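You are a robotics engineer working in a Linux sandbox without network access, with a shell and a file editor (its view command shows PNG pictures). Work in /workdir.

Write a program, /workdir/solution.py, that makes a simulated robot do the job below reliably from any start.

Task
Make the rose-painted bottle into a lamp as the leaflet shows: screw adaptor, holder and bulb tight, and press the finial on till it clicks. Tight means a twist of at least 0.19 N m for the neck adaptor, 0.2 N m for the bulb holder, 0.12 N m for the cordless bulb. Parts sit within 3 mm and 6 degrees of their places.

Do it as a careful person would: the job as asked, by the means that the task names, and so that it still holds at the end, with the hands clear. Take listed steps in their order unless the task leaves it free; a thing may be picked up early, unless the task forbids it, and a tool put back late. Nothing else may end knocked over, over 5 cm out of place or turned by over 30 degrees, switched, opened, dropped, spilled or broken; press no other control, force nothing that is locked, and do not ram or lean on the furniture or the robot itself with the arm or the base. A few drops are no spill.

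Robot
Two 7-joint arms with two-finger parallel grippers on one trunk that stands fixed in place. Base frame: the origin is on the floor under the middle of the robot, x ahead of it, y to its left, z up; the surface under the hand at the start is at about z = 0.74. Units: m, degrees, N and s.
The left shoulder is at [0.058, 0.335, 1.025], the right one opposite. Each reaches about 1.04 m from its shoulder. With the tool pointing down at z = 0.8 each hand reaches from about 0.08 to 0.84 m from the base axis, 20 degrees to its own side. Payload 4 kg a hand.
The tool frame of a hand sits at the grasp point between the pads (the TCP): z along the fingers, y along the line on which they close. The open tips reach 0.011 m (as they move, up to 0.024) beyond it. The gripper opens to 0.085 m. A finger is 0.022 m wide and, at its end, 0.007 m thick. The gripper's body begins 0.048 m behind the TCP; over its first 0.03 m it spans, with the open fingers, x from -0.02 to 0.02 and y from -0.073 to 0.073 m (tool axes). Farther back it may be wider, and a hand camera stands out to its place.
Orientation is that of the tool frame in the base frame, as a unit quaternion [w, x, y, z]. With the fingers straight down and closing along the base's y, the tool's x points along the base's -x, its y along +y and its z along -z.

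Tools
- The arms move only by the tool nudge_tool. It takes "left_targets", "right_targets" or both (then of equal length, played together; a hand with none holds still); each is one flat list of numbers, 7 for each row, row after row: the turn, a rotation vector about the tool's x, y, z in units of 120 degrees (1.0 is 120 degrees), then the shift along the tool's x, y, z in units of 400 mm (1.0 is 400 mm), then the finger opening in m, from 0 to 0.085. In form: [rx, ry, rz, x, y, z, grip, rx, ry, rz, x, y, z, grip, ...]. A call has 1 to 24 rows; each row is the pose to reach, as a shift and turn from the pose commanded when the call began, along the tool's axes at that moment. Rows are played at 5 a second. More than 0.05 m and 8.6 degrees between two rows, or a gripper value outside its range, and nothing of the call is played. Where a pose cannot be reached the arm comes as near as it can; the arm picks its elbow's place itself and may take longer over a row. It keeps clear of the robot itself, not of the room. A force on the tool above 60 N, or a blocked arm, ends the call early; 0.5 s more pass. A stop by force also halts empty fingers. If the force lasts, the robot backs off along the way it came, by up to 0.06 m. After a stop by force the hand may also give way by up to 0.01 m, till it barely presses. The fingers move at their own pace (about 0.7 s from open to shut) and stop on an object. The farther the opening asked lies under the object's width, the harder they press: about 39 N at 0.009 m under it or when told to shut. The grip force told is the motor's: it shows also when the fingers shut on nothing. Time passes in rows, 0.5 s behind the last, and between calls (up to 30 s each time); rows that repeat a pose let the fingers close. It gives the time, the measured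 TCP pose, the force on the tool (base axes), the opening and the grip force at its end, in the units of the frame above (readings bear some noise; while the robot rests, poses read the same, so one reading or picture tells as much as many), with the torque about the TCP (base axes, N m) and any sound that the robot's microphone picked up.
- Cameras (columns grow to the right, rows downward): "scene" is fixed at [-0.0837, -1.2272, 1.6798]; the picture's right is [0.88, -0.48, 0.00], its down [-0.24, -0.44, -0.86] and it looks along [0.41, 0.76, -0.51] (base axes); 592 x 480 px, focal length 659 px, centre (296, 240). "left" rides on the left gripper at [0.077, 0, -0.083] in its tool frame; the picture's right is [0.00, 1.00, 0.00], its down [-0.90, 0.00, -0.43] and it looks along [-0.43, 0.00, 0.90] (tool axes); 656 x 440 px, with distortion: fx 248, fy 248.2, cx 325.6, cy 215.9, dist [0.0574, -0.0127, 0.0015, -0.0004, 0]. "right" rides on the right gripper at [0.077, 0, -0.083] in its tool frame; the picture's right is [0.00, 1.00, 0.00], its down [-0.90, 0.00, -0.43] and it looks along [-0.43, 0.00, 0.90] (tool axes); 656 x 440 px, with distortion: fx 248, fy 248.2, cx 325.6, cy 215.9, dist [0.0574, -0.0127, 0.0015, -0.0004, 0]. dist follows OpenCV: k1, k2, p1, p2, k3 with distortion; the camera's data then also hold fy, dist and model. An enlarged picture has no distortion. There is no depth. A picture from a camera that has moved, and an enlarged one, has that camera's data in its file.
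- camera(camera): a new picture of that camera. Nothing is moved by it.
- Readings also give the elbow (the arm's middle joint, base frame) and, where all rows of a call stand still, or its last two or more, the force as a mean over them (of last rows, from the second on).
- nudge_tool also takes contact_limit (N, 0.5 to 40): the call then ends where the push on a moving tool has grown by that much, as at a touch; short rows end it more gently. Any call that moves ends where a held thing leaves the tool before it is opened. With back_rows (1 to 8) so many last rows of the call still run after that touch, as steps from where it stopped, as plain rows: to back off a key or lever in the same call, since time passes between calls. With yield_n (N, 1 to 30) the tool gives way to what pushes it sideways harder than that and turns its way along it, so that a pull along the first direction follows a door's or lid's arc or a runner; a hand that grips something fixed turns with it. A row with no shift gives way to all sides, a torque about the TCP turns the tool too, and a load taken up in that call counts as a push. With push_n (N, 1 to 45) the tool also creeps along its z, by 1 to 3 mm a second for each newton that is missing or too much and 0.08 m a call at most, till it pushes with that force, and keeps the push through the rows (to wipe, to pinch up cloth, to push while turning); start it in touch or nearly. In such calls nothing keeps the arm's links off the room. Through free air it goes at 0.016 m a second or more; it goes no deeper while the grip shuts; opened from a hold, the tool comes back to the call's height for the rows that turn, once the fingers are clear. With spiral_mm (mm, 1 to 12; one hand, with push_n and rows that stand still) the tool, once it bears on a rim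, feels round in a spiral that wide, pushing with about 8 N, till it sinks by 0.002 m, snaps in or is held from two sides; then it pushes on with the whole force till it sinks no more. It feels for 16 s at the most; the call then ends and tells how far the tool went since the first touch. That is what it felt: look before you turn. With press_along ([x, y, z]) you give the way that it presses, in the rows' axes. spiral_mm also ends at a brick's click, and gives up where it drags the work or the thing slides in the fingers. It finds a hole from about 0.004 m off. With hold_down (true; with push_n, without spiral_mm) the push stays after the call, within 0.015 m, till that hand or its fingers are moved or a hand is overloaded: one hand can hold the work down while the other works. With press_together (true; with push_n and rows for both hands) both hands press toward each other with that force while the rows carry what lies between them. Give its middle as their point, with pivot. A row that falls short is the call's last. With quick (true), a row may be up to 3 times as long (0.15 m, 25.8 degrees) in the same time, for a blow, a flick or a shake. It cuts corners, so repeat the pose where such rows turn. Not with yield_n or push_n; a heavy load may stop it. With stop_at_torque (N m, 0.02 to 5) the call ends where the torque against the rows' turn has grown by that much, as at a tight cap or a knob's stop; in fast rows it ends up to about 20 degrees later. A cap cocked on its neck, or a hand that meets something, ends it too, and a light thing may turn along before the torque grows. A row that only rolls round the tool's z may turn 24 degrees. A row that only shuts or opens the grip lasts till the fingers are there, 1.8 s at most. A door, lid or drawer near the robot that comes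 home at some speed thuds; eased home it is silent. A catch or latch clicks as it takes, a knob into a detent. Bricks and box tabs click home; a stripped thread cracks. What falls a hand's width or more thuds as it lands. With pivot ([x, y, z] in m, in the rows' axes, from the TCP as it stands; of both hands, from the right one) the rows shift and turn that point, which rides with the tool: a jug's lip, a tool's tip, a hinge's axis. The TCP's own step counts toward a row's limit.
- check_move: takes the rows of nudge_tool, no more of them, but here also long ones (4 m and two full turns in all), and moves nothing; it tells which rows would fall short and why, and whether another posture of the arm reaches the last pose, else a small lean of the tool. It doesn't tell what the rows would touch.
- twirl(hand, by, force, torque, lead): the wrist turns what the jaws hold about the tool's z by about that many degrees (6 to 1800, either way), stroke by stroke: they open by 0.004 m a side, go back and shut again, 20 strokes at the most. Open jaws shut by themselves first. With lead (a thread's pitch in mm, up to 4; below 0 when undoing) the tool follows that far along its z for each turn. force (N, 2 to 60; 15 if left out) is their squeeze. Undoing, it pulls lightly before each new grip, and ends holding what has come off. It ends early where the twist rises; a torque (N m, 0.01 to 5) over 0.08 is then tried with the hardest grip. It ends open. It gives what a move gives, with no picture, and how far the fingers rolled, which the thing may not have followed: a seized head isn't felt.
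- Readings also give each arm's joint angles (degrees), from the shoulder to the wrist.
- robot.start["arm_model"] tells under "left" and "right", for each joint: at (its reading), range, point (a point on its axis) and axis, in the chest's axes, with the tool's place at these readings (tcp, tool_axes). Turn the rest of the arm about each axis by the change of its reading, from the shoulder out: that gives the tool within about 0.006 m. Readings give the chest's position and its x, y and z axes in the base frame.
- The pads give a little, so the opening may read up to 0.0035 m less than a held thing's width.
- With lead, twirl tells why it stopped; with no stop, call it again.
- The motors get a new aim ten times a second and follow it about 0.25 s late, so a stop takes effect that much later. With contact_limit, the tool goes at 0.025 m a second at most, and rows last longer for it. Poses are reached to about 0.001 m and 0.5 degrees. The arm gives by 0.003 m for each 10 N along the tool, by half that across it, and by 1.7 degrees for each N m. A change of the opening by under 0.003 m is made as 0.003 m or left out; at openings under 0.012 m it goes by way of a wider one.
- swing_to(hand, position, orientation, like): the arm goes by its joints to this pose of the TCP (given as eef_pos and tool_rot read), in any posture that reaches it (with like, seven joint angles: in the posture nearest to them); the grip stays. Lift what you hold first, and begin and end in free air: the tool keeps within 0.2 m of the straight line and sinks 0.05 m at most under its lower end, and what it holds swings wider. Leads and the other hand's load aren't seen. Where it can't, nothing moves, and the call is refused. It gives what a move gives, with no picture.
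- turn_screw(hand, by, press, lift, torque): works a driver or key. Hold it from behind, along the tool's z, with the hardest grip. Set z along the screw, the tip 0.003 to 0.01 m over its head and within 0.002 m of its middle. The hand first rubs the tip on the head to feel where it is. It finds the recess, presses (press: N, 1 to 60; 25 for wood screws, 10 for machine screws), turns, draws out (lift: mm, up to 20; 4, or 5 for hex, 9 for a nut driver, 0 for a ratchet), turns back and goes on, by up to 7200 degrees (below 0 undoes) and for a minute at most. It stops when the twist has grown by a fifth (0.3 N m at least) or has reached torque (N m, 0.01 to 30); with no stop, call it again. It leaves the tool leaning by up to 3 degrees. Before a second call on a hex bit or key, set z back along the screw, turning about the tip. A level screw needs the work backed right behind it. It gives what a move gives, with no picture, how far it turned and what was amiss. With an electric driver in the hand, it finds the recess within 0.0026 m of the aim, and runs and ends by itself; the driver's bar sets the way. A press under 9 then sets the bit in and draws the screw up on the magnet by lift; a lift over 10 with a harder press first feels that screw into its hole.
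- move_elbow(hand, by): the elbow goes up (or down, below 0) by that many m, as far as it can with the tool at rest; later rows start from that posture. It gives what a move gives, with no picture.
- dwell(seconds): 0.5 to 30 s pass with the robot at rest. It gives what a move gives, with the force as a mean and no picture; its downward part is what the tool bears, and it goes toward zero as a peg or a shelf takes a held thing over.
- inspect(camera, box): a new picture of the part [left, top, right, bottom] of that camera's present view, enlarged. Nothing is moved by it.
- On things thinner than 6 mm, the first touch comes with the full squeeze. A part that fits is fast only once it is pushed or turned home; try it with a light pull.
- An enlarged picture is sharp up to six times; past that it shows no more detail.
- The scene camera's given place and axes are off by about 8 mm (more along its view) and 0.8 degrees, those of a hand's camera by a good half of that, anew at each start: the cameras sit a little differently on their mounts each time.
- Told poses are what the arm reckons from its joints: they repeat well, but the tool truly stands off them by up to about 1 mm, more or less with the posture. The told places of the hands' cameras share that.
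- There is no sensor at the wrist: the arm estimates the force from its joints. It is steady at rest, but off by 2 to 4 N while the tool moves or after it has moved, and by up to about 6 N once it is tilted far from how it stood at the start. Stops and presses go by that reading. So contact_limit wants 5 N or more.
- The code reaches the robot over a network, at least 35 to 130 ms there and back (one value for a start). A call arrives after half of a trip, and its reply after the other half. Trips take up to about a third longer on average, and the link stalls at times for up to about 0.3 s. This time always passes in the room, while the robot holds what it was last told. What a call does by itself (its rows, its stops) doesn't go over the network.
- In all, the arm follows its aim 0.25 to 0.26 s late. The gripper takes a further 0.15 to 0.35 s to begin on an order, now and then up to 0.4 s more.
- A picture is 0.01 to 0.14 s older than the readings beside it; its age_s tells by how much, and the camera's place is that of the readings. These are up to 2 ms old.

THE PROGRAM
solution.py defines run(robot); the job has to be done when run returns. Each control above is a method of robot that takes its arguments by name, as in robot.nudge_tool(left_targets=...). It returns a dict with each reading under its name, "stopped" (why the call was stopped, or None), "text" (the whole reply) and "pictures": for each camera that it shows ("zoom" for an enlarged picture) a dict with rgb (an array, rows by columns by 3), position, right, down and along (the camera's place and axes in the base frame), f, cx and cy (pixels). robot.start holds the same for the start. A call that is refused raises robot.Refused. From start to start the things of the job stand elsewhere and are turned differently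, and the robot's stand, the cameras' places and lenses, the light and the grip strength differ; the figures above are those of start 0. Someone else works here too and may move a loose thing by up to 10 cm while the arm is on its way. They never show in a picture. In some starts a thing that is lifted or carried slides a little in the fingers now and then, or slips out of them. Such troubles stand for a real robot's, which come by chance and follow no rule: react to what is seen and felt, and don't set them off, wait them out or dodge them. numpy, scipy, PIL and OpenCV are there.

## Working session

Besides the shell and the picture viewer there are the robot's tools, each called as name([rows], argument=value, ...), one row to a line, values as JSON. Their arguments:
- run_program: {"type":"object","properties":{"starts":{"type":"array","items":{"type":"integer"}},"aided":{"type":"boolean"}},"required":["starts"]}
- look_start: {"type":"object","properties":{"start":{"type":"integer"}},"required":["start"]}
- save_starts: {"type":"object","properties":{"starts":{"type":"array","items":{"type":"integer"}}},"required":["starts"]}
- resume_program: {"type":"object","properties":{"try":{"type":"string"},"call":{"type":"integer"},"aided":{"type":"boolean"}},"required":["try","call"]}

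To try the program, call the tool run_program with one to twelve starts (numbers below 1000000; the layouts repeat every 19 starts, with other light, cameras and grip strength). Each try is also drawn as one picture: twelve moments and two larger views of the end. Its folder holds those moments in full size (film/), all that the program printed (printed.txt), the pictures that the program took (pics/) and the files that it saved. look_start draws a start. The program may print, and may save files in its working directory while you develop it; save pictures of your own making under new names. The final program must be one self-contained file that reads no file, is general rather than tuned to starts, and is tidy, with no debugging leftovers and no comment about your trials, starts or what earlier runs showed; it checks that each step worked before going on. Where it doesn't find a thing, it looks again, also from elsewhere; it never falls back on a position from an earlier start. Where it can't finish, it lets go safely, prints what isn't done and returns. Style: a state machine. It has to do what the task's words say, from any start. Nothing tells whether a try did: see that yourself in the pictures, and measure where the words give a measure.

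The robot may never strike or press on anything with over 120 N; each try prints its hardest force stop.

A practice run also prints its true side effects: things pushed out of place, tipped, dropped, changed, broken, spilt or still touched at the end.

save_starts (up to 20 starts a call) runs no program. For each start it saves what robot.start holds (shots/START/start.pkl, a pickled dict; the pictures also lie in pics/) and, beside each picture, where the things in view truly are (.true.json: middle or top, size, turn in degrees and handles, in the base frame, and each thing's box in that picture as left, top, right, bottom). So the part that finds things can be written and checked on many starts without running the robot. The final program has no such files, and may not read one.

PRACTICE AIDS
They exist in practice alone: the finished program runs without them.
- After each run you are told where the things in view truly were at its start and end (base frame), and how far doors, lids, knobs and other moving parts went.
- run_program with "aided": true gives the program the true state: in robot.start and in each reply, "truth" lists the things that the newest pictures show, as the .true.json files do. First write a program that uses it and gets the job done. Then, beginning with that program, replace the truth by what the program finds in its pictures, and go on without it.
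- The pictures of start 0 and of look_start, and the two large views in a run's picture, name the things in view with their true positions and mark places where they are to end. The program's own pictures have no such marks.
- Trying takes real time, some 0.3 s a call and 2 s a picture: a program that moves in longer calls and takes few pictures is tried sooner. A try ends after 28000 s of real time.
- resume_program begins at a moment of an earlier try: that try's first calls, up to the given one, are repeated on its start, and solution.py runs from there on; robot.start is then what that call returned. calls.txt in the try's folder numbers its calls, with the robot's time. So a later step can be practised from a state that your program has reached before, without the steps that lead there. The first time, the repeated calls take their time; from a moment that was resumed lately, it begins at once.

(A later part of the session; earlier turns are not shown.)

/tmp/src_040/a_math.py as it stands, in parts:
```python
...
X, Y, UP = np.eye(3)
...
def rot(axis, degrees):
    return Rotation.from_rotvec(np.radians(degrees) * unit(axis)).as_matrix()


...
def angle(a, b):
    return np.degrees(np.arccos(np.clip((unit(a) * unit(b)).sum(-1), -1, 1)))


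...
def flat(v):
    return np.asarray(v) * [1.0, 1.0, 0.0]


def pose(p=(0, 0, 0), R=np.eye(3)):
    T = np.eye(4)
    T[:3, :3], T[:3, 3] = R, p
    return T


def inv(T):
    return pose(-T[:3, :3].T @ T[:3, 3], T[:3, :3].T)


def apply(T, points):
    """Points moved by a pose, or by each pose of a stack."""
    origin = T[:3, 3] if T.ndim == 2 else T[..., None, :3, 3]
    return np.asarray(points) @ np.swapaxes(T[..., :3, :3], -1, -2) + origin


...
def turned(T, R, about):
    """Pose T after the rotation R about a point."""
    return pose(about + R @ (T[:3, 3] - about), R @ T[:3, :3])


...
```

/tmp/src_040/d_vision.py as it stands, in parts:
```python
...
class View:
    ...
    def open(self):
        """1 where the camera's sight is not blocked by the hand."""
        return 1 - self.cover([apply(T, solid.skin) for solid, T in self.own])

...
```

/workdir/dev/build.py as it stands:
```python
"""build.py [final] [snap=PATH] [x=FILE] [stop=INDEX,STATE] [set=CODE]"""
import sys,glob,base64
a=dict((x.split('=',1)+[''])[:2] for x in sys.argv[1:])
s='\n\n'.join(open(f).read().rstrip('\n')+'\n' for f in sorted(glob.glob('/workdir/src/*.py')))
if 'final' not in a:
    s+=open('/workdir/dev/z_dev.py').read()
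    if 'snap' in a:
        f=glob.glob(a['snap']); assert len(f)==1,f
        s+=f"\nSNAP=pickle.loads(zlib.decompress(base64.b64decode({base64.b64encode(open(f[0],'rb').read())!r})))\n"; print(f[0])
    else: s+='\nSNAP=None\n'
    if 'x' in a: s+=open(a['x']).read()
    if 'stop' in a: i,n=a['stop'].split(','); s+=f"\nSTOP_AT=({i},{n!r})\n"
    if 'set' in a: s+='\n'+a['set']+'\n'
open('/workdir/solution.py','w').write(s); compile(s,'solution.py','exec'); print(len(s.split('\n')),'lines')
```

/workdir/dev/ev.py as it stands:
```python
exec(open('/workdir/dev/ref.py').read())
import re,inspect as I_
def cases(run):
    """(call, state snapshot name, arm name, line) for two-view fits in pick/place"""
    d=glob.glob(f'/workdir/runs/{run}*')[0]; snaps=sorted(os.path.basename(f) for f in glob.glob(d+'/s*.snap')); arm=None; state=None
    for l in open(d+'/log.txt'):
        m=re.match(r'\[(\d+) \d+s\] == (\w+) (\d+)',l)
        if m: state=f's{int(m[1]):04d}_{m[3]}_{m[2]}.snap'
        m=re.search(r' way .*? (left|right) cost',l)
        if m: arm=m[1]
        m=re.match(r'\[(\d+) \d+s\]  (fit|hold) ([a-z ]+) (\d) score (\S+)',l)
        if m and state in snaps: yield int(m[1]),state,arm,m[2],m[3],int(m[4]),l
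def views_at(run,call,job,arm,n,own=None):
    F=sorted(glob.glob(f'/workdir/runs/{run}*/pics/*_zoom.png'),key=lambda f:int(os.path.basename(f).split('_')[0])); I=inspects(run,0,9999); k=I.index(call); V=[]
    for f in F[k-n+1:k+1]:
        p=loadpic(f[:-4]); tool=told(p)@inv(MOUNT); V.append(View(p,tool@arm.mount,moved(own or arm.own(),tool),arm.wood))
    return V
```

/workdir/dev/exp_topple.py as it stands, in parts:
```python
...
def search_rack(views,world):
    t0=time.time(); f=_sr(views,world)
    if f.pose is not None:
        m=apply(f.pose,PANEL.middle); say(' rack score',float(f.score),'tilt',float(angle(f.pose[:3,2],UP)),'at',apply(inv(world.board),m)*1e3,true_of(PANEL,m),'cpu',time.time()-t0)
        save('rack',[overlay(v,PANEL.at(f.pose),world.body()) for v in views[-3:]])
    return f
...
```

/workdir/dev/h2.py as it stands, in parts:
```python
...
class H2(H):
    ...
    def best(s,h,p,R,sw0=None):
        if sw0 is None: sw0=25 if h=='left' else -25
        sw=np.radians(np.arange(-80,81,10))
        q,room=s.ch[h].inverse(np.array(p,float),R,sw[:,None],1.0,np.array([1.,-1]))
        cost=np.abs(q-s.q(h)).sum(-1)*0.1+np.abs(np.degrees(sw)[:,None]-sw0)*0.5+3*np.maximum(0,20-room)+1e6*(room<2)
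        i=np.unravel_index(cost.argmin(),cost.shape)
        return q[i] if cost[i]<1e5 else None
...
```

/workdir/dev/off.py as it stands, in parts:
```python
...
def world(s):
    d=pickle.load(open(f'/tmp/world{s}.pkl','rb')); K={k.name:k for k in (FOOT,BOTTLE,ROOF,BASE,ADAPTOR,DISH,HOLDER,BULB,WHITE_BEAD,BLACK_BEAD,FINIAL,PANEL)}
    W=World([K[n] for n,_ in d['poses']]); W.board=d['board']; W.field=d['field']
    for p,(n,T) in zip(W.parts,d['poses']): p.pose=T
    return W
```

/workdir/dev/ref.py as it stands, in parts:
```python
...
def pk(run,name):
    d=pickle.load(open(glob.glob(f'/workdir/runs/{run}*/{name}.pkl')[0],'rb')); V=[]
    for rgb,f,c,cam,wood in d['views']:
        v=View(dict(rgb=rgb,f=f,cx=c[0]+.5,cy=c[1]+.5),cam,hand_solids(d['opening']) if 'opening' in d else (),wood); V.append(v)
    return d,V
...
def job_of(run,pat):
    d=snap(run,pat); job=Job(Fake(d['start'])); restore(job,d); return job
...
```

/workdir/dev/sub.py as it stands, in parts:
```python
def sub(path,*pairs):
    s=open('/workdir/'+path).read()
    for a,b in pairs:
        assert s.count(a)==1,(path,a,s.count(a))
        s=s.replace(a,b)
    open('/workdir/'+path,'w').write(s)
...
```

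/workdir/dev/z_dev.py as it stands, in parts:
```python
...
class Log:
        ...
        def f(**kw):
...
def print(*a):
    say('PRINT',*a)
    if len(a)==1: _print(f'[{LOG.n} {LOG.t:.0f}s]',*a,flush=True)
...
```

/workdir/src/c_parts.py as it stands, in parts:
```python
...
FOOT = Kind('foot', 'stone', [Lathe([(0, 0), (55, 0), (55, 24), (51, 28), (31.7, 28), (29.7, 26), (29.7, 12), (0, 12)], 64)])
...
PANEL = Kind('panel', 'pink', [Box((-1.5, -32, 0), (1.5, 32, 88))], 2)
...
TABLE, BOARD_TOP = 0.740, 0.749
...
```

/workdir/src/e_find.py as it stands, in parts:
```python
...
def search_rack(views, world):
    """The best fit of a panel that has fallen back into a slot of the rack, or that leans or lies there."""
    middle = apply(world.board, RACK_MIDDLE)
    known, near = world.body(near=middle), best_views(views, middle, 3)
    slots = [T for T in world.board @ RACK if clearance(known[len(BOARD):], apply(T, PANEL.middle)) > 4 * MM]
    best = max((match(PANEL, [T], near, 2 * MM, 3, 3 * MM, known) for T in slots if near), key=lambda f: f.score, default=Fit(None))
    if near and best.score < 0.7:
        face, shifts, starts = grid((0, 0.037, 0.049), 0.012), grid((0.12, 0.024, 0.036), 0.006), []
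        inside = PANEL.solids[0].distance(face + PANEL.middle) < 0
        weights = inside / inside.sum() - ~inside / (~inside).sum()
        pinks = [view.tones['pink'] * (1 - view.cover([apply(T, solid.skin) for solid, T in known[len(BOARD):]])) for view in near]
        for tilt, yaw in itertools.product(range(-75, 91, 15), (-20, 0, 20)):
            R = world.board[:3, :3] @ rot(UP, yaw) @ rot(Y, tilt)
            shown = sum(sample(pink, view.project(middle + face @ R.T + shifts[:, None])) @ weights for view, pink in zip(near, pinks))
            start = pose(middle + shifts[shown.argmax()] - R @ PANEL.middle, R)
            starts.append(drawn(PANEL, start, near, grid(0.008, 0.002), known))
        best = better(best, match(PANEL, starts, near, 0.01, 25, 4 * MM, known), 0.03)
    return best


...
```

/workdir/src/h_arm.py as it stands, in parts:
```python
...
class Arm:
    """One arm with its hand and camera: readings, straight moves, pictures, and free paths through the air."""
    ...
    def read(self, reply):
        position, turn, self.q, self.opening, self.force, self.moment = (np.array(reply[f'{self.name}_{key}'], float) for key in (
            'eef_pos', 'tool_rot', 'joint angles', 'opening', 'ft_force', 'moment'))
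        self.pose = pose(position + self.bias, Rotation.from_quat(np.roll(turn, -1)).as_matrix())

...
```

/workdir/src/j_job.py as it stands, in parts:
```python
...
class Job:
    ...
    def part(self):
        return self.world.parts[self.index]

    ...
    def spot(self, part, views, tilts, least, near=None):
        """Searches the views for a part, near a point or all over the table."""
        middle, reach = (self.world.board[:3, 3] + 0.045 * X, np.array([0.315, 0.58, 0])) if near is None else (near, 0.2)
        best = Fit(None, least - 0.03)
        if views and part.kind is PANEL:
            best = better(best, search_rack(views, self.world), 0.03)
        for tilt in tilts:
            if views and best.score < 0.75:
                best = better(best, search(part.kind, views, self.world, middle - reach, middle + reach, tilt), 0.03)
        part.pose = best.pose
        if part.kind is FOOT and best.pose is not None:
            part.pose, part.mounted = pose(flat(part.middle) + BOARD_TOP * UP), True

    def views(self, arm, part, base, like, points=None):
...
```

```bash
cd /workdir; cat > /tmp/e.py <<'EOF'
exec(open('dev/sub.py').read())
sub('src/e_find.py',
 ("""        for tilt, yaw in itertools.product(range(-75, 91, 15), (-20, 0, 20)):
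            R = world.board[:3, :3] @ rot(UP, yaw) @ rot(Y, tilt)
""","""        toppled = [rot(UP, yaw) @ rot(Y, tilt) for tilt in range(-75, 91, 15) for yaw in (-20, 0, 20)]
        for R in world.board[:3, :3] @ np.array(toppled + [rot(X, roll) for roll in range(-35, 36, 10)]):
"""))
sub('src/j_job.py',
 ("""        if part.kind is FOOT and best.pose is not None:
            part.pose, part.mounted = pose(flat(part.middle) + BOARD_TOP * UP), True
""","""        if best.pose is not None and part.kind is FOOT:
            part.pose, part.mounted = pose(flat(part.middle) + BOARD_TOP * UP), True
        elif best.pose is not None and part.kind is PANEL and (flat(part.middle - middle) + 0.02 * UP) @ part.pose[:3, 2] < 0:
            # A panel topples with its top away from where it fell.
            part.pose = turned(part.pose, rot(part.pose[:3, 0], 180), part.middle)
"""))
EOF
python /tmp/e.py; cat > /tmp/a.py <<'EOF'
exec(open('/workdir/dev/ev.py').read())
import time
d,V=pk('043_start16','v0269_12') if glob.glob('runs/043_start16/v0269*') else (None,None)
print(glob.glob('runs/043_start16/*.snap'))
EOF
python /tmp/a.py; grep -h -A1 "heard" runs/03[4-9]*/log.txt runs/04[0-2]*/log.txt | grep -E "heard" | sed -e 's/.*\[.heard/heard/' -e 's/\].*F \[/ /' -e 's/\].*//' | sort | awk '{print $2,$NF}' | sort -k1,1 -k2n | tr '\n' ';'; echo; grep -E "fit (panel|shade base) 2 score 0\.(29|46|52|54|4|44) " runs/03[4-9]*/log.txt runs/04[0-2]*/log.txt | cut -c1-220
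```

```text
['runs/043_start16/s0113_10_pick.snap', 'runs/043_start16/s0319_12_pick.snap', 'runs/043_start16/s0261_12_pick.snap', 'runs/043_start16/s0226_11_pick.snap', 'runs/043_start16/s0129_10_pick.snap', 'runs/043_start16/s0303_12_pick.snap', 'runs/043_start16/s0085_10_pick.snap', 'runs/043_start16/s0226_11_find.snap', 'runs/043_start16/s0143_10_pick.snap', 'runs/043_start16/s0074_9_set_down.snap', 'runs/043_start16/s0058_9_pick.snap', 'runs/043_start16/s0169_11_pick.snap', 'runs/043_start16/s0030_9_pick.snap', 'runs/043_start16/s0049_9_find.snap', 'runs/043_start16/s0158_10_set_down.snap', 'runs/043_start16/s0289_12_pick.snap', 'runs/043_start16/s0192_11_find.snap', 'runs/043_start16/s0280_12_find.snap', 'runs/043_start16/s0104_10_find.snap']
snap' 11.4;snap' 12.3;snap' 12.4;snap' 19.2;snap' 19.6;snap' 19.6;snap' 20.2;snap' 20.2;snap' 20.4;snap' 27.2;snap' 27.3;snap' 27.4;snap' 27.5;snap' 27.7;snap' 27.9;snap' 28.0;snap' 28.3;snap' 28.4;snap' 28.4;thud' -2.0;thud, -1.2;
runs/034_start3/log.txt:[732 1292s]  fit panel 2 score 0.52 274 moved [-5.82  8.91  2.49] tilt 16.0 yaw -3.28 spread 0.52 true-fit [ 3.99 -7.67 19.75] tilt 31 yaw -89.0
runs/034_start3/log.txt:[745 1305s]  fit panel 2 score 0.46 140 moved [ 1.96 -9.96 -0.78] tilt 20.09 yaw -2.12 spread 0.73 true-fit [ 3.03 -4.72 18.53] tilt 39 yaw -91.0
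runs/034_start3/log.txt:[757 1322s]  fit panel 2 score 0.29 157 moved [ 8.38  0.94 -0.26] tilt 33.24 yaw -1.15 spread 0.58 true-fit [-2.35 -8.65 17.79] tilt 47 yaw -91.0
runs/039_start10/log.txt:[576 1104s]  fit shade base 2 score 0.4 106 moved [ 0.92 -0.38 -0.11] tilt 0.07 yaw 11.84 spread 0.56 true-fit [ 0.09 -4.72  1.76] tilt 2 yaw -78.0
runs/039_start13/log.txt:[845 1514s]  fit shade base 2 score 0.44 125 moved [ 0.46 -2.19  0.36] tilt 0.09 yaw -18.05 spread 0.77 true-fit [-0.02 -0.67  0.29] tilt 0 yaw 162.0
runs/039_start8/log.txt:[701 1253s]  fit panel 2 score 0.54 160 moved [-1.64  3.74 -2.95] tilt 1.99 yaw -120.96 spread 0.71 true-fit [ 2.55 -2.7   4.37] tilt 2 yaw 149.0
```

```bash
cd /workdir; grep -n "thud" runs/03[4-9]*/log.txt runs/04[0-2]*/log.txt | cut -c1-200; cat > /tmp/a.py <<'EOF'
exec(open('/workdir/dev/ev.py').read())
import time
for run,sn,call in (('043_start16','s0192*',201),('043_start16','s0226_11_find*',236),('043_start16','s0049*',58),('043_start16','s0104*',113),('043_start16','s0280*',289)):
    job=job_of(run,sn); part=job.part; hint=part.hint; part.pose=None
    arm=sorted(job.arms,key=lambda arm:-arm.side*hint[1])[0]
    V=views_at(run,call,job,arm,3)
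    t=time.time(); f=search_rack(V,job.world); print(round(f.score,2),apply(inv(job.world.board),apply(f.pose,PANEL.middle)).round(3),angle(f.pose[:3,2],UP).round(),time.time()-t)
    job.spot(part,V,[90],0.55,hint); print('   ',None if part.pose is None else angle(part.pose[:3,2],UP).round(), None if part.pose is None else part.pose[:3,2].round(2))
EOF
python /tmp/a.py
```

```text
runs/034_start2/log.txt:265:[493 891s] nudge_tool left   ['heard: thud, thud, thud, thud'] [0.3815, 0.061, 1.0443] F [3.4, -0.4, -1.2] M [-0.38, 0.13, -0.33] o 0.05
runs/034_start2/log.txt:266:[494 892s] nudge_tool left   ['heard: thud'] [0.4012, 0.083, 1.071] F [2.2, 0.2, -2.0] M [-0.46, -0.03, -0.27] o 0.05
0.93 [ 0.018 -0.319  0.057] 30.0 4.352000713348389
    30.0 [-0.   -0.51  0.86]
0.92 [ 0.017 -0.319  0.057] 30.0 4.0869972705841064
    30.0 [-0.   -0.51  0.86]
0.95 [-0.07  -0.295  0.031] 90.0 3.9265170097351074
    90.0 [-0.98  0.21 -0.  ]
0.97 [-0.103 -0.311  0.019] 66.0 4.148520231246948
    114.0 [-0.92  0.   -0.4 ]
0.88 [ 0.037 -0.309  0.07 ] 23.0 4.386634349822998
    23.0 [-0.4  -0.02  0.92]
```

```bash
cd /workdir; python dev/build.py; rm -rf /tmp/src_044; cp -r src /tmp/src_044
df -h /workdir | tail -1; du -sh runs
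```

```text
2131 lines
/dev/vda        252G  4.5G   77G   6% /
3.0G	runs
```

run_program(starts=[20,21,22,23,24,25,26,27,29,30,32,34], aided=true)

```text
start 20: the program ran to its end; ended at 1642 s after 800 calls; force stops 0; side effects: none; picture: runs/044_start20/film.png
truly, at the start (base frame, m): lamp foot middle [0.436, -0.058, 0.763], turned 81.0 degrees; lamp bottle middle [0.615, 0.251, 0.824], turned -33.0 degrees; brass dish middle [0.591, -0.343, 0.753], turned -116.0 degrees; wooden bead middle [0.356, 0.17, 0.755], turned -144.0 degrees; wooden bead middle [0.539, -0.268, 0.755], turned 15.0 degrees; wooden bead middle [0.319, -0.043, 0.747], turned 47.0 degrees; shade base middle [0.549, 0.138, 0.758], turned 109.0 degrees; shade panel middle [0.431, -0.365, 0.796], turned -90.0 degrees; shade panel middle [0.467, -0.365, 0.796], turned -90.0 degrees; shade panel middle [0.503, -0.365, 0.796], turned -90.0 degrees; shade panel middle [0.539, -0.365, 0.796], turned -90.0 degrees; shade roof middle [0.422, 0.282, 0.769], turned 36.0 degrees; neck adaptor middle [0.352, -0.268, 0.756], turned -101.0 degrees; bulb holder middle [0.587, -0.118, 0.766], turned 81.0 degrees; cordless bulb middle [0.52, -0.501, 0.753], turned 68.0 degrees; finial middle [0.458, 0.043, 0.759], turned 135.0 degrees
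truly, at the end (base frame, m): lamp foot middle [0.436, -0.059, 0.763], turned 81.0 degrees; lamp bottle middle [0.435, -0.059, 0.836], turned -64.0 degrees; brass dish middle [0.435, -0.06, 0.92], turned -84.0 degrees; wooden bead middle [0.435, -0.06, 0.957], turned -130.0 degrees; wooden bead middle [0.435, -0.06, 0.944], turned 21.0 degrees; wooden bead middle [0.435, -0.06, 0.931], turned 50.0 degrees; shade base middle [0.436, -0.059, 0.972], turned 74.0 degrees; shade panel middle [0.472, -0.07, 1.011], turned -106.0 degrees; shade panel middle [0.447, -0.024, 1.011], turned -16.0 degrees; shade panel middle [0.402, -0.049, 1.011], turned -106.0 degrees; shade panel middle [0.426, -0.095, 1.011], turned -16.0 degrees; shade roof middle [0.436, -0.059, 1.069], turned 74.0 degrees; neck adaptor middle [0.435, -0.059, 0.938], turned 24.0 degrees; bulb holder middle [0.435, -0.059, 0.984], turned 65.0 degrees; finial middle [0.436, -0.059, 1.094], turned 78.0 degrees; tea towel middle [0.416, -0.581, 0.759], its own corners [[0.417, -0.531, 0.741], [0.495, -0.677, 0.742], [0.46, -0.66, 0.772], [0.311, -0.474, 0.741]], 24% lying open
[648 1405s] step 13: it does not go home
[661 1423s] step 13: it slid in the hand
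[797 1642s] END index 14 real 3386 wait 3129 pics 146

start 21: the program ran to its end; ended at 1662 s after 822 calls; force stops 0; side effects: none; picture: runs/044_start21/film.png
truly, at the start (base frame, m): lamp foot middle [0.375, 0.054, 0.763], turned 88.0 degrees; lamp bottle middle [0.61, 0.288, 0.824], turned -154.0 degrees; brass dish middle [0.578, -0.082, 0.753], turned 12.0 degrees; wooden bead middle [0.348, 0.242, 0.755], turned 16.0 degrees; wooden bead middle [0.485, -0.003, 0.755], turned 118.0 degrees; wooden bead middle [0.426, 0.419, 0.755], turned 133.0 degrees; shade base middle [0.343, 0.429, 0.758], turned 83.0 degrees; shade panel middle [0.431, -0.215, 0.796], turned -90.0 degrees; shade panel middle [0.467, -0.215, 0.796], turned -90.0 degrees; shade panel middle [0.503, -0.215, 0.796], turned -90.0 degrees; shade panel middle [0.539, -0.215, 0.796], turned -90.0 degrees; shade roof middle [0.445, 0.231, 0.769], turned 103.0 degrees; neck adaptor middle [0.614, -0.17, 0.76], turned 32.0 degrees; bulb holder middle [0.387, -0.207, 0.766], turned -96.0 degrees; cordless bulb middle [0.382, -0.145, 0.762], turned 18.0 degrees; finial middle [0.323, 0.166, 0.75], turned 110.0 degrees
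truly, at the end (base frame, m): lamp foot middle [0.375, 0.054, 0.763], turned 88.0 degrees; lamp bottle middle [0.375, 0.055, 0.836], turned -152.0 degrees; brass dish middle [0.374, 0.054, 0.92], turned 71.0 degrees; wooden bead middle [0.375, 0.055, 0.957], turned 25.0 degrees; wooden bead middle [0.375, 0.054, 0.944], turned 95.0 degrees; wooden bead middle [0.375, 0.054, 0.931], turned 130.0 degrees; shade base middle [0.375, 0.054, 0.972], turned 58.0 degrees; shade panel middle [0.394, 0.085, 1.011], turned -32.0 degrees; shade panel middle [0.343, 0.074, 1.011], turned -122.0 degrees; shade panel middle [0.355, 0.024, 1.011], turned -32.0 degrees; shade panel middle [0.405, 0.035, 1.011], turned -122.0 degrees; shade roof middle [0.375, 0.055, 1.069], turned 58.0 degrees; neck adaptor middle [0.375, 0.055, 0.938], turned -34.0 degrees; bulb holder middle [0.375, 0.055, 0.984], turned -167.0 degrees; cordless bulb middle [0.375, 0.055, 1.014], turned 53.0 degrees; finial middle [0.375, 0.055, 1.094], turned -72.0 degrees
[440 945s] step 9: it slid in the hand
[586 1287s] step 11: it does not go home
[601 1309s] step 11: it slid in the hand
[821 1662s] END index 14 real 3237 wait 2975 pics 146

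start 22: the program ran to its end; ended at 1601 s after 802 calls; force stops 0; side effects: none; picture: runs/044_start22/film.png
truly, at the start (base frame, m): lamp foot middle [0.485, 0.045, 0.763], turned -90.0 degrees; lamp bottle middle [0.6, 0.084, 0.824], turned -68.0 degrees; brass dish middle [0.552, -0.101, 0.753], turned 144.0 degrees; wooden bead middle [0.316, 0.098, 0.747], turned 80.0 degrees; wooden bead middle [0.363, -0.004, 0.755], turned -31.0 degrees; wooden bead middle [0.402, 0.104, 0.755], turned 178.0 degrees; shade base middle [0.54, 0.197, 0.758], turned -78.0 degrees; shade panel middle [0.431, -0.265, 0.796], turned -90.0 degrees; shade panel middle [0.467, -0.265, 0.796], turned -90.0 degrees; shade panel middle [0.503, -0.265, 0.796], turned -90.0 degrees; shade panel middle [0.539, -0.265, 0.796], turned -90.0 degrees; shade roof middle [0.515, 0.35, 0.769], turned -90.0 degrees; neck adaptor middle [0.346, -0.227, 0.762], turned -173.0 degrees; bulb holder middle [0.574, -0.025, 0.766], turned 177.0 degrees; cordless bulb middle [0.602, -0.285, 0.762], turned -146.0 degrees; finial middle [0.385, 0.299, 0.759], turned 67.0 degrees
truly, at the end (base frame, m): lamp foot middle [0.485, 0.045, 0.763], turned -90.0 degrees; lamp bottle middle [0.485, 0.045, 0.836], turned -81.0 degrees; brass dish middle [0.484, 0.045, 0.92], turned 154.0 degrees; wooden bead middle [0.485, 0.045, 0.931], turned 69.0 degrees; wooden bead middle [0.485, 0.045, 0.944], turned -40.0 degrees; wooden bead middle [0.484, 0.045, 0.957], turned 170.0 degrees; shade base middle [0.484, 0.045, 0.972], turned -108.0 degrees; shade panel middle [0.52, 0.034, 1.011], turned -108.0 degrees; shade panel middle [0.45, 0.056, 1.011], turned 72.0 degrees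; shade panel middle [0.473, 0.01, 1.011], turned -18.0 degrees; shade roof middle [0.485, 0.045, 1.069], turned -108.0 degrees; neck adaptor middle [0.485, 0.045, 0.938], turned 73.0 degrees; bulb holder middle [0.485, 0.045, 0.984], turned 142.0 degrees; cordless bulb middle [0.485, 0.045, 1.014], turned -82.0 degrees; finial middle [0.485, 0.045, 1.094], turned -54.0 degrees; tea towel middle [0.416, -0.481, 0.759], its own corners [[0.417, -0.431, 0.741], [0.495, -0.577, 0.742], [0.46, -0.56, 0.772], [0.311, -0.374, 0.741]], 24% lying open
[563 1220s] step 11: it does not enter
[657 1357s] step 13: it slid in the hand
[799 1601s] END index 14 real 3113 wait 2973 pics 140

start 23: the program ran to its end; ended at 1678 s after 892 calls; force stops 0; side effects: none; picture: runs/044_start23/film.png
truly, at the start (base frame, m): lamp foot middle [0.528, 0.041, 0.763], turned -32.0 degrees; lamp bottle middle [0.615, 0.199, 0.824], turned 74.0 degrees; brass dish middle [0.628, -0.279, 0.753], turned -4.0 degrees; wooden bead middle [0.332, 0.247, 0.752], turned -51.0 degrees; wooden bead middle [0.645, -0.012, 0.752], turned 158.0 degrees; wooden bead middle [0.353, 0.304, 0.755], turned 68.0 degrees; shade base middle [0.354, 0.14, 0.758], turned 149.0 degrees; shade panel middle [0.435, -0.265, 0.796], turned -90.0 degrees; shade panel middle [0.471, -0.265, 0.796], turned -90.0 degrees; shade panel middle [0.507, -0.265, 0.796], turned -90.0 degrees; shade panel middle [0.543, -0.265, 0.796], turned -90.0 degrees; shade roof middle [0.519, 0.35, 0.769], turned -90.0 degrees; neck adaptor middle [0.425, -0.167, 0.762], turned 159.0 degrees; bulb holder middle [0.573, -0.132, 0.766], turned 32.0 degrees; cordless bulb middle [0.356, -0.2, 0.762], turned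 -71.0 degrees; finial middle [0.383, 0.382, 0.759], turned 64.0 degrees
truly, at the end (base frame, m): lamp foot middle [0.527, 0.042, 0.763], turned -32.0 degrees; lamp bottle middle [0.527, 0.042, 0.836], turned 62.0 degrees; brass dish middle [0.526, 0.042, 0.92], turned 54.0 degrees; wooden bead middle [0.526, 0.042, 0.957], turned -101.0 degrees; wooden bead middle [0.527, 0.042, 0.944], turned 162.0 degrees; wooden bead middle [0.526, 0.042, 0.931], turned 63.0 degrees; shade base middle [0.526, 0.042, 0.972], turned 44.0 degrees; shade panel middle [0.551, 0.016, 1.011], turned -136.0 degrees; shade panel middle [0.552, 0.067, 1.011], turned -46.0 degrees; shade panel middle [0.501, 0.068, 1.011], turned -136.0 degrees; shade panel middle [0.501, 0.017, 1.011], turned -46.0 degrees; shade roof middle [0.527, 0.042, 1.069], turned -136.0 degrees; neck adaptor middle [0.527, 0.042, 0.938], turned 75.0 degrees; bulb holder middle [0.527, 0.042, 0.984], turned 53.0 degrees; cordless bulb middle [0.527, 0.042, 1.014], turned -101.0 degrees; finial middle [0.527, 0.042, 1.094], turned 82.0 degrees
[334 563s] step 7: it does not go home
[348 586s] step 7: it slid in the hand
[558 1168s] step 10: it slid in the hand
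[678 1341s] step 12: it does not sit in its place
[708 1391s] step 12: it slid in the hand
[891 1678s] END index 14 real 3307 wait 2974 pics 165

start 24: the program did not end by itself; ended at 59 s after 31 calls; force stops 0; side effects: none; picture: runs/044_start24/film.png
truly, at the start (base frame, m): lamp foot middle [0.331, 0.035, 0.763], turned -41.0 degrees; lamp bottle middle [0.535, 0.202, 0.824], turned -81.0 degrees; brass dish middle [0.575, -0.075, 0.752], turned 87.0 degrees; wooden bead middle [0.373, 0.292, 0.755], turned 5.0 degrees; wooden bead middle [0.559, -0.195, 0.755], turned -70.0 degrees; wooden bead middle [0.323, 0.369, 0.755], turned 116.0 degrees; shade base middle [0.421, 0.206, 0.758], turned 75.0 degrees; shade panel middle [0.362, -0.27, 0.796], turned -91.0 degrees; shade panel middle [0.398, -0.271, 0.796], turned -91.0 degrees; shade panel middle [0.434, -0.271, 0.796], turned -91.0 degrees; shade panel middle [0.47, -0.272, 0.796], turned -91.0 degrees; shade roof middle [0.458, 0.343, 0.769], turned -91.0 degrees; neck adaptor middle [0.511, -0.152, 0.762], turned -86.0 degrees; bulb holder middle [0.475, -0.05, 0.766], turned -29.0 degrees; cordless bulb middle [0.526, -0.315, 0.76], turned -124.0 degrees; finial middle [0.483, 0.084, 0.759], turned -93.0 degrees
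truly, at the end (base frame, m): lamp foot middle [0.331, 0.035, 0.763], turned -41.0 degrees; lamp bottle middle [0.535, 0.202, 0.824], turned -81.0 degrees; brass dish middle [0.575, -0.075, 0.752], turned 87.0 degrees; wooden bead middle [0.373, 0.292, 0.755], turned 5.0 degrees; wooden bead middle [0.559, -0.195, 0.755], turned -70.0 degrees; wooden bead middle [0.323, 0.369, 0.755], turned 116.0 degrees; shade base middle [0.421, 0.206, 0.758], turned 75.0 degrees; shade panel middle [0.398, -0.271, 0.796], turned -91.0 degrees; shade panel middle [0.434, -0.271, 0.796], turned -91.0 degrees; shade roof middle [0.458, 0.343, 0.769], turned -91.0 degrees; neck adaptor middle [0.511, -0.152, 0.762], turned -86.0 degrees; bulb holder middle [0.475, -0.05, 0.766], turned -29.0 degrees; cordless bulb middle [0.526, -0.315, 0.76], turned -124.0 degrees; finial middle [0.483, 0.084, 0.759], turned -93.0 degrees; tea towel middle [0.366, -0.481, 0.759], its own corners [[0.367, -0.432, 0.741], [0.445, -0.577, 0.742], [0.409, -0.56, 0.772], [0.261, -0.374, 0.741]], 24% lying open; drying rack middle [0.58, 0.565, 0.754], turned -90.0 degrees

start 25: the program ran to its end; ended at 1571 s after 787 calls; force stops 0; side effects: none; picture: runs/044_start25/film.png
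truly, at the start (base frame, m): lamp foot middle [0.385, 0.045, 0.763], turned -90.0 degrees; lamp bottle middle [0.52, 0.057, 0.824], turned -40.0 degrees; brass dish middle [0.466, -0.18, 0.753], turned 120.0 degrees; wooden bead middle [0.223, 0.17, 0.749], turned -67.0 degrees; wooden bead middle [0.387, -0.133, 0.755], turned -173.0 degrees; wooden bead middle [0.448, 0.375, 0.755], turned -161.0 degrees; shade base middle [0.26, 0.081, 0.758], turned -78.0 degrees; shade panel middle [0.331, -0.265, 0.796], turned -90.0 degrees; shade panel middle [0.367, -0.265, 0.796], turned -90.0 degrees; shade panel middle [0.403, -0.265, 0.796], turned -90.0 degrees; shade panel middle [0.439, -0.265, 0.796], turned -90.0 degrees; shade roof middle [0.38, 0.283, 0.769], turned 150.0 degrees; neck adaptor middle [0.542, -0.063, 0.758], turned 44.0 degrees; bulb holder middle [0.27, -0.213, 0.766], turned -55.0 degrees; cordless bulb middle [0.31, -0.117, 0.762], turned 58.0 degrees; finial middle [0.397, 0.175, 0.759], turned 72.0 degrees
truly, at the end (base frame, m): lamp foot middle [0.385, 0.046, 0.763], turned -90.0 degrees; lamp bottle middle [0.384, 0.046, 0.836], turned -56.0 degrees; brass dish middle [0.384, 0.046, 0.92], turned 111.0 degrees; wooden bead middle [0.385, 0.046, 0.944], turned 169.0 degrees; wooden bead middle [0.384, 0.047, 0.931], turned -176.0 degrees; shade base middle [0.384, 0.046, 0.972], turned -94.0 degrees; shade panel middle [0.42, 0.043, 1.011], turned -94.0 degrees; shade panel middle [0.387, 0.083, 1.011], turned -4.0 degrees; shade panel middle [0.347, 0.049, 1.011], turned -94.0 degrees; shade panel middle [0.381, 0.011, 1.011], turned -5.0 degrees; shade roof middle [0.385, 0.047, 1.069], turned 176.0 degrees; neck adaptor middle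 [0.384, 0.046, 0.938], turned 99.0 degrees; bulb holder middle [0.384, 0.046, 0.984], turned -138.0 degrees; cordless bulb middle [0.384, 0.046, 1.014], turned 46.0 degrees; finial middle [0.385, 0.047, 1.094], turned 92.0 degrees; tea towel middle [0.316, -0.481, 0.759], its own corners [[0.317, -0.431, 0.741], [0.395, -0.577, 0.742], [0.36, -0.56, 0.772], [0.211, -0.374, 0.741]], 24% lying open
[449 933s] step 9: it slid in the hand
[786 1571s] END index 14 real 3124 wait 2862 pics 140

start 26: the program did not end by itself; ended at 48 s after 32 calls; force stops 0; side effects: none; picture: runs/044_start26/film.png
truly, at the start (base frame, m): lamp foot middle [0.384, 0.044, 0.763], turned -90.0 degrees; lamp bottle middle [0.52, 0.076, 0.824], turned -46.0 degrees; brass dish middle [0.532, -0.187, 0.753], turned -52.0 degrees; wooden bead middle [0.286, 0.118, 0.755], turned -42.0 degrees; wooden bead middle [0.396, -0.083, 0.755], turned 139.0 degrees; wooden bead middle [0.28, 0.187, 0.755], turned -170.0 degrees; shade base middle [0.245, 0.342, 0.758], turned 59.0 degrees; shade panel middle [0.332, -0.267, 0.796], turned -90.0 degrees; shade panel middle [0.368, -0.266, 0.796], turned -90.0 degrees; shade panel middle [0.404, -0.266, 0.796], turned -90.0 degrees; shade panel middle [0.44, -0.266, 0.796], turned -90.0 degrees; shade roof middle [0.412, 0.349, 0.769], turned -90.0 degrees; neck adaptor middle [0.549, -0.267, 0.752], turned -6.0 degrees; bulb holder middle [0.28, -0.26, 0.766], turned 62.0 degrees; cordless bulb middle [0.44, -0.133, 0.762], turned 46.0 degrees; finial middle [0.437, 0.271, 0.759], turned -133.0 degrees
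truly, at the end (base frame, m): lamp foot middle [0.384, 0.044, 0.763], turned -90.0 degrees; lamp bottle middle [0.52, 0.076, 0.824], turned -46.0 degrees; brass dish middle [0.532, -0.187, 0.753], turned -52.0 degrees; wooden bead middle [0.286, 0.118, 0.755], turned -42.0 degrees; wooden bead middle [0.396, -0.083, 0.755], turned 139.0 degrees; wooden bead middle [0.28, 0.187, 0.755], turned -170.0 degrees; shade base middle [0.245, 0.342, 0.758], turned 59.0 degrees; shade panel middle [0.332, -0.267, 0.796], turned -90.0 degrees; shade panel middle [0.368, -0.266, 0.796], turned -90.0 degrees; shade panel middle [0.404, -0.266, 0.796], turned -90.0 degrees; shade panel middle [0.44, -0.266, 0.796], turned -90.0 degrees; shade roof middle [0.412, 0.349, 0.769], turned -90.0 degrees; neck adaptor middle [0.549, -0.267, 0.752], turned -6.0 degrees; bulb holder middle [0.28, -0.26, 0.766], turned 62.0 degrees; cordless bulb middle [0.44, -0.133, 0.762], turned 46.0 degrees; finial middle [0.437, 0.271, 0.759], turned -133.0 degrees

start 27: the program ran to its end; ended at 1599 s after 751 calls; force stops 0; side effects: none; picture: runs/044_start27/film.png
truly, at the start (base frame, m): lamp foot middle [0.591, -0.026, 0.763], turned -107.0 degrees; lamp bottle middle [0.757, 0.045, 0.824], turned -49.0 degrees; brass dish middle [0.796, -0.166, 0.75], turned 20.0 degrees; wooden bead middle [0.551, 0.274, 0.755], turned -66.0 degrees; wooden bead middle [0.753, -0.255, 0.755], turned 178.0 degrees; wooden bead middle [0.55, 0.22, 0.755], turned -104.0 degrees; shade base middle [0.616, 0.146, 0.758], turned 2.0 degrees; shade panel middle [0.581, -0.315, 0.796], turned -90.0 degrees; shade panel middle [0.617, -0.315, 0.796], turned -90.0 degrees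; shade panel middle [0.653, -0.315, 0.796], turned -90.0 degrees; shade panel middle [0.689, -0.315, 0.796], turned -90.0 degrees; shade roof middle [0.665, 0.3, 0.769], turned -90.0 degrees; neck adaptor middle [0.54, -0.182, 0.762], turned -97.0 degrees; bulb holder middle [0.599, -0.163, 0.766], turned 116.0 degrees; cordless bulb middle [0.731, -0.379, 0.753], turned -173.0 degrees; finial middle [0.467, 0.065, 0.75], turned 157.0 degrees
truly, at the end (base frame, m): lamp foot middle [0.591, -0.026, 0.763], turned -107.0 degrees; lamp bottle middle [0.59, -0.025, 0.836], turned -105.0 degrees; brass dish middle [0.59, -0.025, 0.92], turned 43.0 degrees; wooden bead middle [0.59, -0.025, 0.931], turned -32.0 degrees; wooden bead middle [0.59, -0.025, 0.944], turned -154.0 degrees; wooden bead middle [0.589, -0.025, 0.957], turned -137.0 degrees; shade base middle [0.589, -0.025, 0.972], turned -26.0 degrees; shade panel middle [0.622, -0.041, 1.011], turned -116.0 degrees; shade panel middle [0.606, 0.008, 1.011], turned 154.0 degrees; shade panel middle [0.557, -0.009, 1.011], turned 64.0 degrees; shade panel middle [0.573, -0.058, 1.011], turned 154.0 degrees; shade roof middle [0.591, -0.025, 1.069], turned -117.0 degrees; neck adaptor middle [0.59, -0.025, 0.938], turned 166.0 degrees; bulb holder middle [0.59, -0.025, 0.984], turned 65.0 degrees; cordless bulb middle [0.59, -0.025, 1.014], turned 168.0 degrees; finial middle [0.591, -0.025, 1.094], turned 92.0 degrees
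[751 1598s] END index 14 real 3028 wait 2775 pics 134

start 29: the program ran to its end; ended at 1659 s after 871 calls; force stops 0; side effects: none; picture: runs/044_start29/film.png
truly, at the start (base frame, m): lamp foot middle [0.458, 0.015, 0.763], turned -4.0 degrees; lamp bottle middle [0.598, 0.08, 0.824], turned 4.0 degrees; brass dish middle [0.572, -0.194, 0.753], turned -80.0 degrees; wooden bead middle [0.484, 0.142, 0.755], turned 119.0 degrees; wooden bead middle [0.34, -0.231, 0.755], turned -55.0 degrees; wooden bead middle [0.315, 0.164, 0.747], turned 3.0 degrees; shade base middle [0.473, 0.235, 0.758], turned -90.0 degrees; shade panel middle [0.431, -0.265, 0.796], turned -90.0 degrees; shade panel middle [0.467, -0.265, 0.796], turned -90.0 degrees; shade panel middle [0.503, -0.265, 0.796], turned -90.0 degrees; shade panel middle [0.539, -0.265, 0.796], turned -90.0 degrees; shade roof middle [0.515, 0.35, 0.769], turned -90.0 degrees; neck adaptor middle [0.628, -0.082, 0.756], turned -66.0 degrees; bulb holder middle [0.546, -0.12, 0.766], turned -135.0 degrees; cordless bulb middle [0.393, -0.175, 0.762], turned 135.0 degrees; finial middle [0.416, 0.382, 0.759], turned 15.0 degrees
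truly, at the end (base frame, m): lamp foot middle [0.459, 0.016, 0.763], turned -4.0 degrees; lamp bottle middle [0.459, 0.017, 0.836], turned 3.0 degrees; brass dish middle [0.459, 0.017, 0.92], turned -64.0 degrees; wooden bead middle [0.459, 0.017, 0.957], turned 64.0 degrees; wooden bead middle [0.459, 0.016, 0.931], turned -46.0 degrees; shade base middle [0.459, 0.017, 0.972], turned -64.0 degrees; shade panel middle [0.492, 0.034, 1.011], turned -64.0 degrees; shade panel middle [0.443, 0.049, 1.011], turned -154.0 degrees; shade panel middle [0.426, 0.002, 1.011], turned -64.0 degrees; shade roof middle [0.459, 0.016, 1.069], turned -64.0 degrees; neck adaptor middle [0.459, 0.017, 0.938], turned 15.0 degrees; bulb holder middle [0.459, 0.017, 0.984], turned -173.0 degrees; cordless bulb middle [0.459, 0.017, 1.014], turned 62.0 degrees; finial middle [0.459, 0.016, 1.094], turned 118.0 degrees; tea towel middle [0.416, -0.481, 0.759], its own corners [[0.417, -0.431, 0.741], [0.495, -0.577, 0.742], [0.46, -0.56, 0.772], [0.311, -0.374, 0.741]], 24% lying open
[568 1206s] step 11: it does not enter
[601 1247s] step 11: it does not sit in its place
[686 1363s] step 12: it slid in the hand
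[869 1659s] END index 14 real 3289 wait 3014 pics 150

start 30: the program ran to its end; ended at 1594 s after 788 calls; force stops 0; side effects: none; picture: runs/044_start30/film.png
truly, at the start (base frame, m): lamp foot middle [0.487, 0.094, 0.763], turned 116.0 degrees; lamp bottle middle [0.517, 0.284, 0.824], turned -81.0 degrees; brass dish middle [0.438, -0.021, 0.753], turned 34.0 degrees; wooden bead middle [0.349, 0.266, 0.755], turned -164.0 degrees; wooden bead middle [0.486, -0.145, 0.755], turned 114.0 degrees; wooden bead middle [0.27, 0.131, 0.747], turned -21.0 degrees; shade base middle [0.423, 0.285, 0.758], turned -90.0 degrees; shade panel middle [0.381, -0.215, 0.796], turned -90.0 degrees; shade panel middle [0.417, -0.215, 0.796], turned -90.0 degrees; shade panel middle [0.453, -0.215, 0.796], turned -90.0 degrees; shade panel middle [0.489, -0.215, 0.796], turned -90.0 degrees; shade roof middle [0.435, 0.414, 0.769], turned -141.0 degrees; neck adaptor middle [0.55, -0.214, 0.762], turned -6.0 degrees; bulb holder middle [0.536, -0.047, 0.766], turned -142.0 degrees; cordless bulb middle [0.375, -0.039, 0.762], turned 7.0 degrees; finial middle [0.368, 0.139, 0.759], turned -39.0 degrees
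truly, at the end (base frame, m): lamp foot middle [0.487, 0.094, 0.763], turned 116.0 degrees; lamp bottle middle [0.487, 0.094, 0.836], turned -87.0 degrees; brass dish middle [0.487, 0.094, 0.92], turned 19.0 degrees; wooden bead middle [0.487, 0.094, 0.931], turned -169.0 degrees; shade base middle [0.486, 0.094, 0.972], turned -90.0 degrees; shade panel middle [0.523, 0.094, 1.011], turned -90.0 degrees; shade panel middle [0.449, 0.095, 1.011], turned -90.0 degrees; shade panel middle [0.486, 0.059, 1.011], turned 0.0 degrees; shade roof middle [0.487, 0.095, 1.069], turned -180.0 degrees; neck adaptor middle [0.487, 0.094, 0.938], turned -53.0 degrees; bulb holder middle [0.487, 0.094, 0.984], turned -79.0 degrees; cordless bulb middle [0.487, 0.094, 1.015], turned -79.0 degrees; finial middle [0.487, 0.095, 1.094], turned -140.0 degrees; tea towel middle [0.366, -0.431, 0.759], its own corners [[0.367, -0.382, 0.741], [0.445, -0.527, 0.742], [0.409, -0.51, 0.772], [0.261, -0.324, 0.741]], 24% lying open
[788 1594s] END index 14 real 3198 wait 2935 pics 141

start 32: the program ran to its end; ended at 1683 s after 823 calls; force stops 0; side effects: none; picture: runs/044_start32/film.png
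truly, at the start (base frame, m): lamp foot middle [0.545, 0.048, 0.763], turned 36.0 degrees; lamp bottle middle [0.686, 0.068, 0.824], turned -13.0 degrees; brass dish middle [0.446, -0.224, 0.753], turned 106.0 degrees; wooden bead middle [0.428, 0.197, 0.751], turned 73.0 degrees; wooden bead middle [0.635, -0.175, 0.755], turned -135.0 degrees; wooden bead middle [0.476, 0.258, 0.755], turned -147.0 degrees; shade base middle [0.6, 0.22, 0.758], turned -172.0 degrees; shade panel middle [0.531, -0.265, 0.796], turned -90.0 degrees; shade panel middle [0.567, -0.265, 0.796], turned -90.0 degrees; shade panel middle [0.603, -0.265, 0.796], turned -90.0 degrees; shade panel middle [0.639, -0.265, 0.796], turned -90.0 degrees; shade roof middle [0.557, 0.384, 0.769], turned 76.0 degrees; neck adaptor middle [0.612, -0.396, 0.753], turned -177.0 degrees; bulb holder middle [0.628, -0.068, 0.766], turned -159.0 degrees; cordless bulb middle [0.69, -0.229, 0.762], turned -145.0 degrees; finial middle [0.463, 0.335, 0.759], turned -24.0 degrees
truly, at the end (base frame, m): lamp foot middle [0.545, 0.047, 0.763], turned 37.0 degrees; lamp bottle middle [0.545, 0.047, 0.836], turned -26.0 degrees; brass dish middle [0.545, 0.047, 0.92], turned 36.0 degrees; wooden bead middle [0.545, 0.048, 0.957], turned 35.0 degrees; wooden bead middle [0.545, 0.047, 0.944], turned -131.0 degrees; wooden bead middle [0.545, 0.048, 0.931], turned -83.0 degrees; shade base middle [0.545, 0.047, 0.972], turned -168.0 degrees; shade panel middle [0.58, 0.054, 1.011], turned -78.0 degrees; shade panel middle [0.537, 0.083, 1.011], turned -167.0 degrees; shade panel middle [0.51, 0.039, 1.011], turned 102.0 degrees; shade panel middle [0.553, 0.01, 1.011], turned -168.0 degrees; shade roof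 middle [0.545, 0.046, 1.069], turned 103.0 degrees; neck adaptor middle [0.545, 0.047, 0.938], turned -166.0 degrees; bulb holder middle [0.545, 0.047, 0.984], turned 150.0 degrees; cordless bulb middle [0.545, 0.047, 1.014], turned -99.0 degrees; finial middle [0.545, 0.046, 1.094], turned 80.0 degrees
[711 1500s] step 15: the finial is not where it was
[817 1683s] END index 14 real 3175 wait 3030 pics 144

start 34: the program ran to its end; ended at 1649 s after 830 calls; force stops 0; side effects: none; picture: runs/044_start34/film.png
truly, at the start (base frame, m): lamp foot middle [0.267, 0.068, 0.763], turned -61.0 degrees; lamp bottle middle [0.508, 0.192, 0.824], turned 137.0 degrees; brass dish middle [0.251, -0.097, 0.753], turned 28.0 degrees; wooden bead middle [0.277, 0.425, 0.755], turned 7.0 degrees; wooden bead middle [0.294, -0.254, 0.755], turned -31.0 degrees; wooden bead middle [0.229, 0.371, 0.752], turned -71.0 degrees; shade base middle [0.394, 0.256, 0.758], turned 26.0 degrees; shade panel middle [0.331, -0.215, 0.796], turned -90.0 degrees; shade panel middle [0.367, -0.215, 0.796], turned -90.0 degrees; shade panel middle [0.403, -0.215, 0.796], turned -90.0 degrees; shade panel middle [0.439, -0.215, 0.796], turned -90.0 degrees; shade roof middle [0.361, 0.404, 0.769], turned 10.0 degrees; neck adaptor middle [0.508, -0.022, 0.762], turned 59.0 degrees; bulb holder middle [0.508, 0.038, 0.766], turned 83.0 degrees; cordless bulb middle [0.44, -0.023, 0.762], turned -22.0 degrees; finial middle [0.402, 0.163, 0.759], turned -180.0 degrees
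truly, at the end (base frame, m): lamp foot middle [0.267, 0.067, 0.763], turned -61.0 degrees; lamp bottle middle [0.267, 0.067, 0.836], turned 73.0 degrees; brass dish middle [0.267, 0.068, 0.92], turned -15.0 degrees; wooden bead middle [0.267, 0.067, 0.931], turned 13.0 degrees; shade base middle [0.267, 0.067, 0.972], turned -1.0 degrees; shade panel middle [0.268, 0.103, 1.011], turned 179.0 degrees; shade panel middle [0.23, 0.067, 1.011], turned -91.0 degrees; shade panel middle [0.265, 0.03, 1.011], turned 179.0 degrees; shade roof middle [0.266, 0.067, 1.069], turned -1.0 degrees; neck adaptor middle [0.267, 0.067, 0.938], turned 70.0 degrees; bulb holder middle [0.267, 0.067, 0.984], turned 66.0 degrees; cordless bulb middle [0.267, 0.067, 1.014], turned 32.0 degrees; finial middle [0.266, 0.067, 1.094], turned 52.0 degrees; tea towel middle [0.316, -0.431, 0.759], its own corners [[0.317, -0.381, 0.741], [0.395, -0.527, 0.742], [0.36, -0.51, 0.772], [0.211, -0.324, 0.741]], 24% lying open; pink t-shirt middle [0.589, -0.431, 0.772], its own corners (two of the hem, then the upper outer ends) [[0.501, -0.438, 0.742], [0.574, -0.426, 0.741], [0.634, -0.529, 0.741], [0.53, -0.355, 0.741]], the middle of its top edge [0.676, -0.454, 0.742], 21% lying open
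[537 1199s] step 10: it does not go home
[550 1224s] step 10: it slid in the hand
[773 1548s] step 15: it slid in the hand
[830 1649s] END index 14 real 3215 wait 2959 pics 151
```

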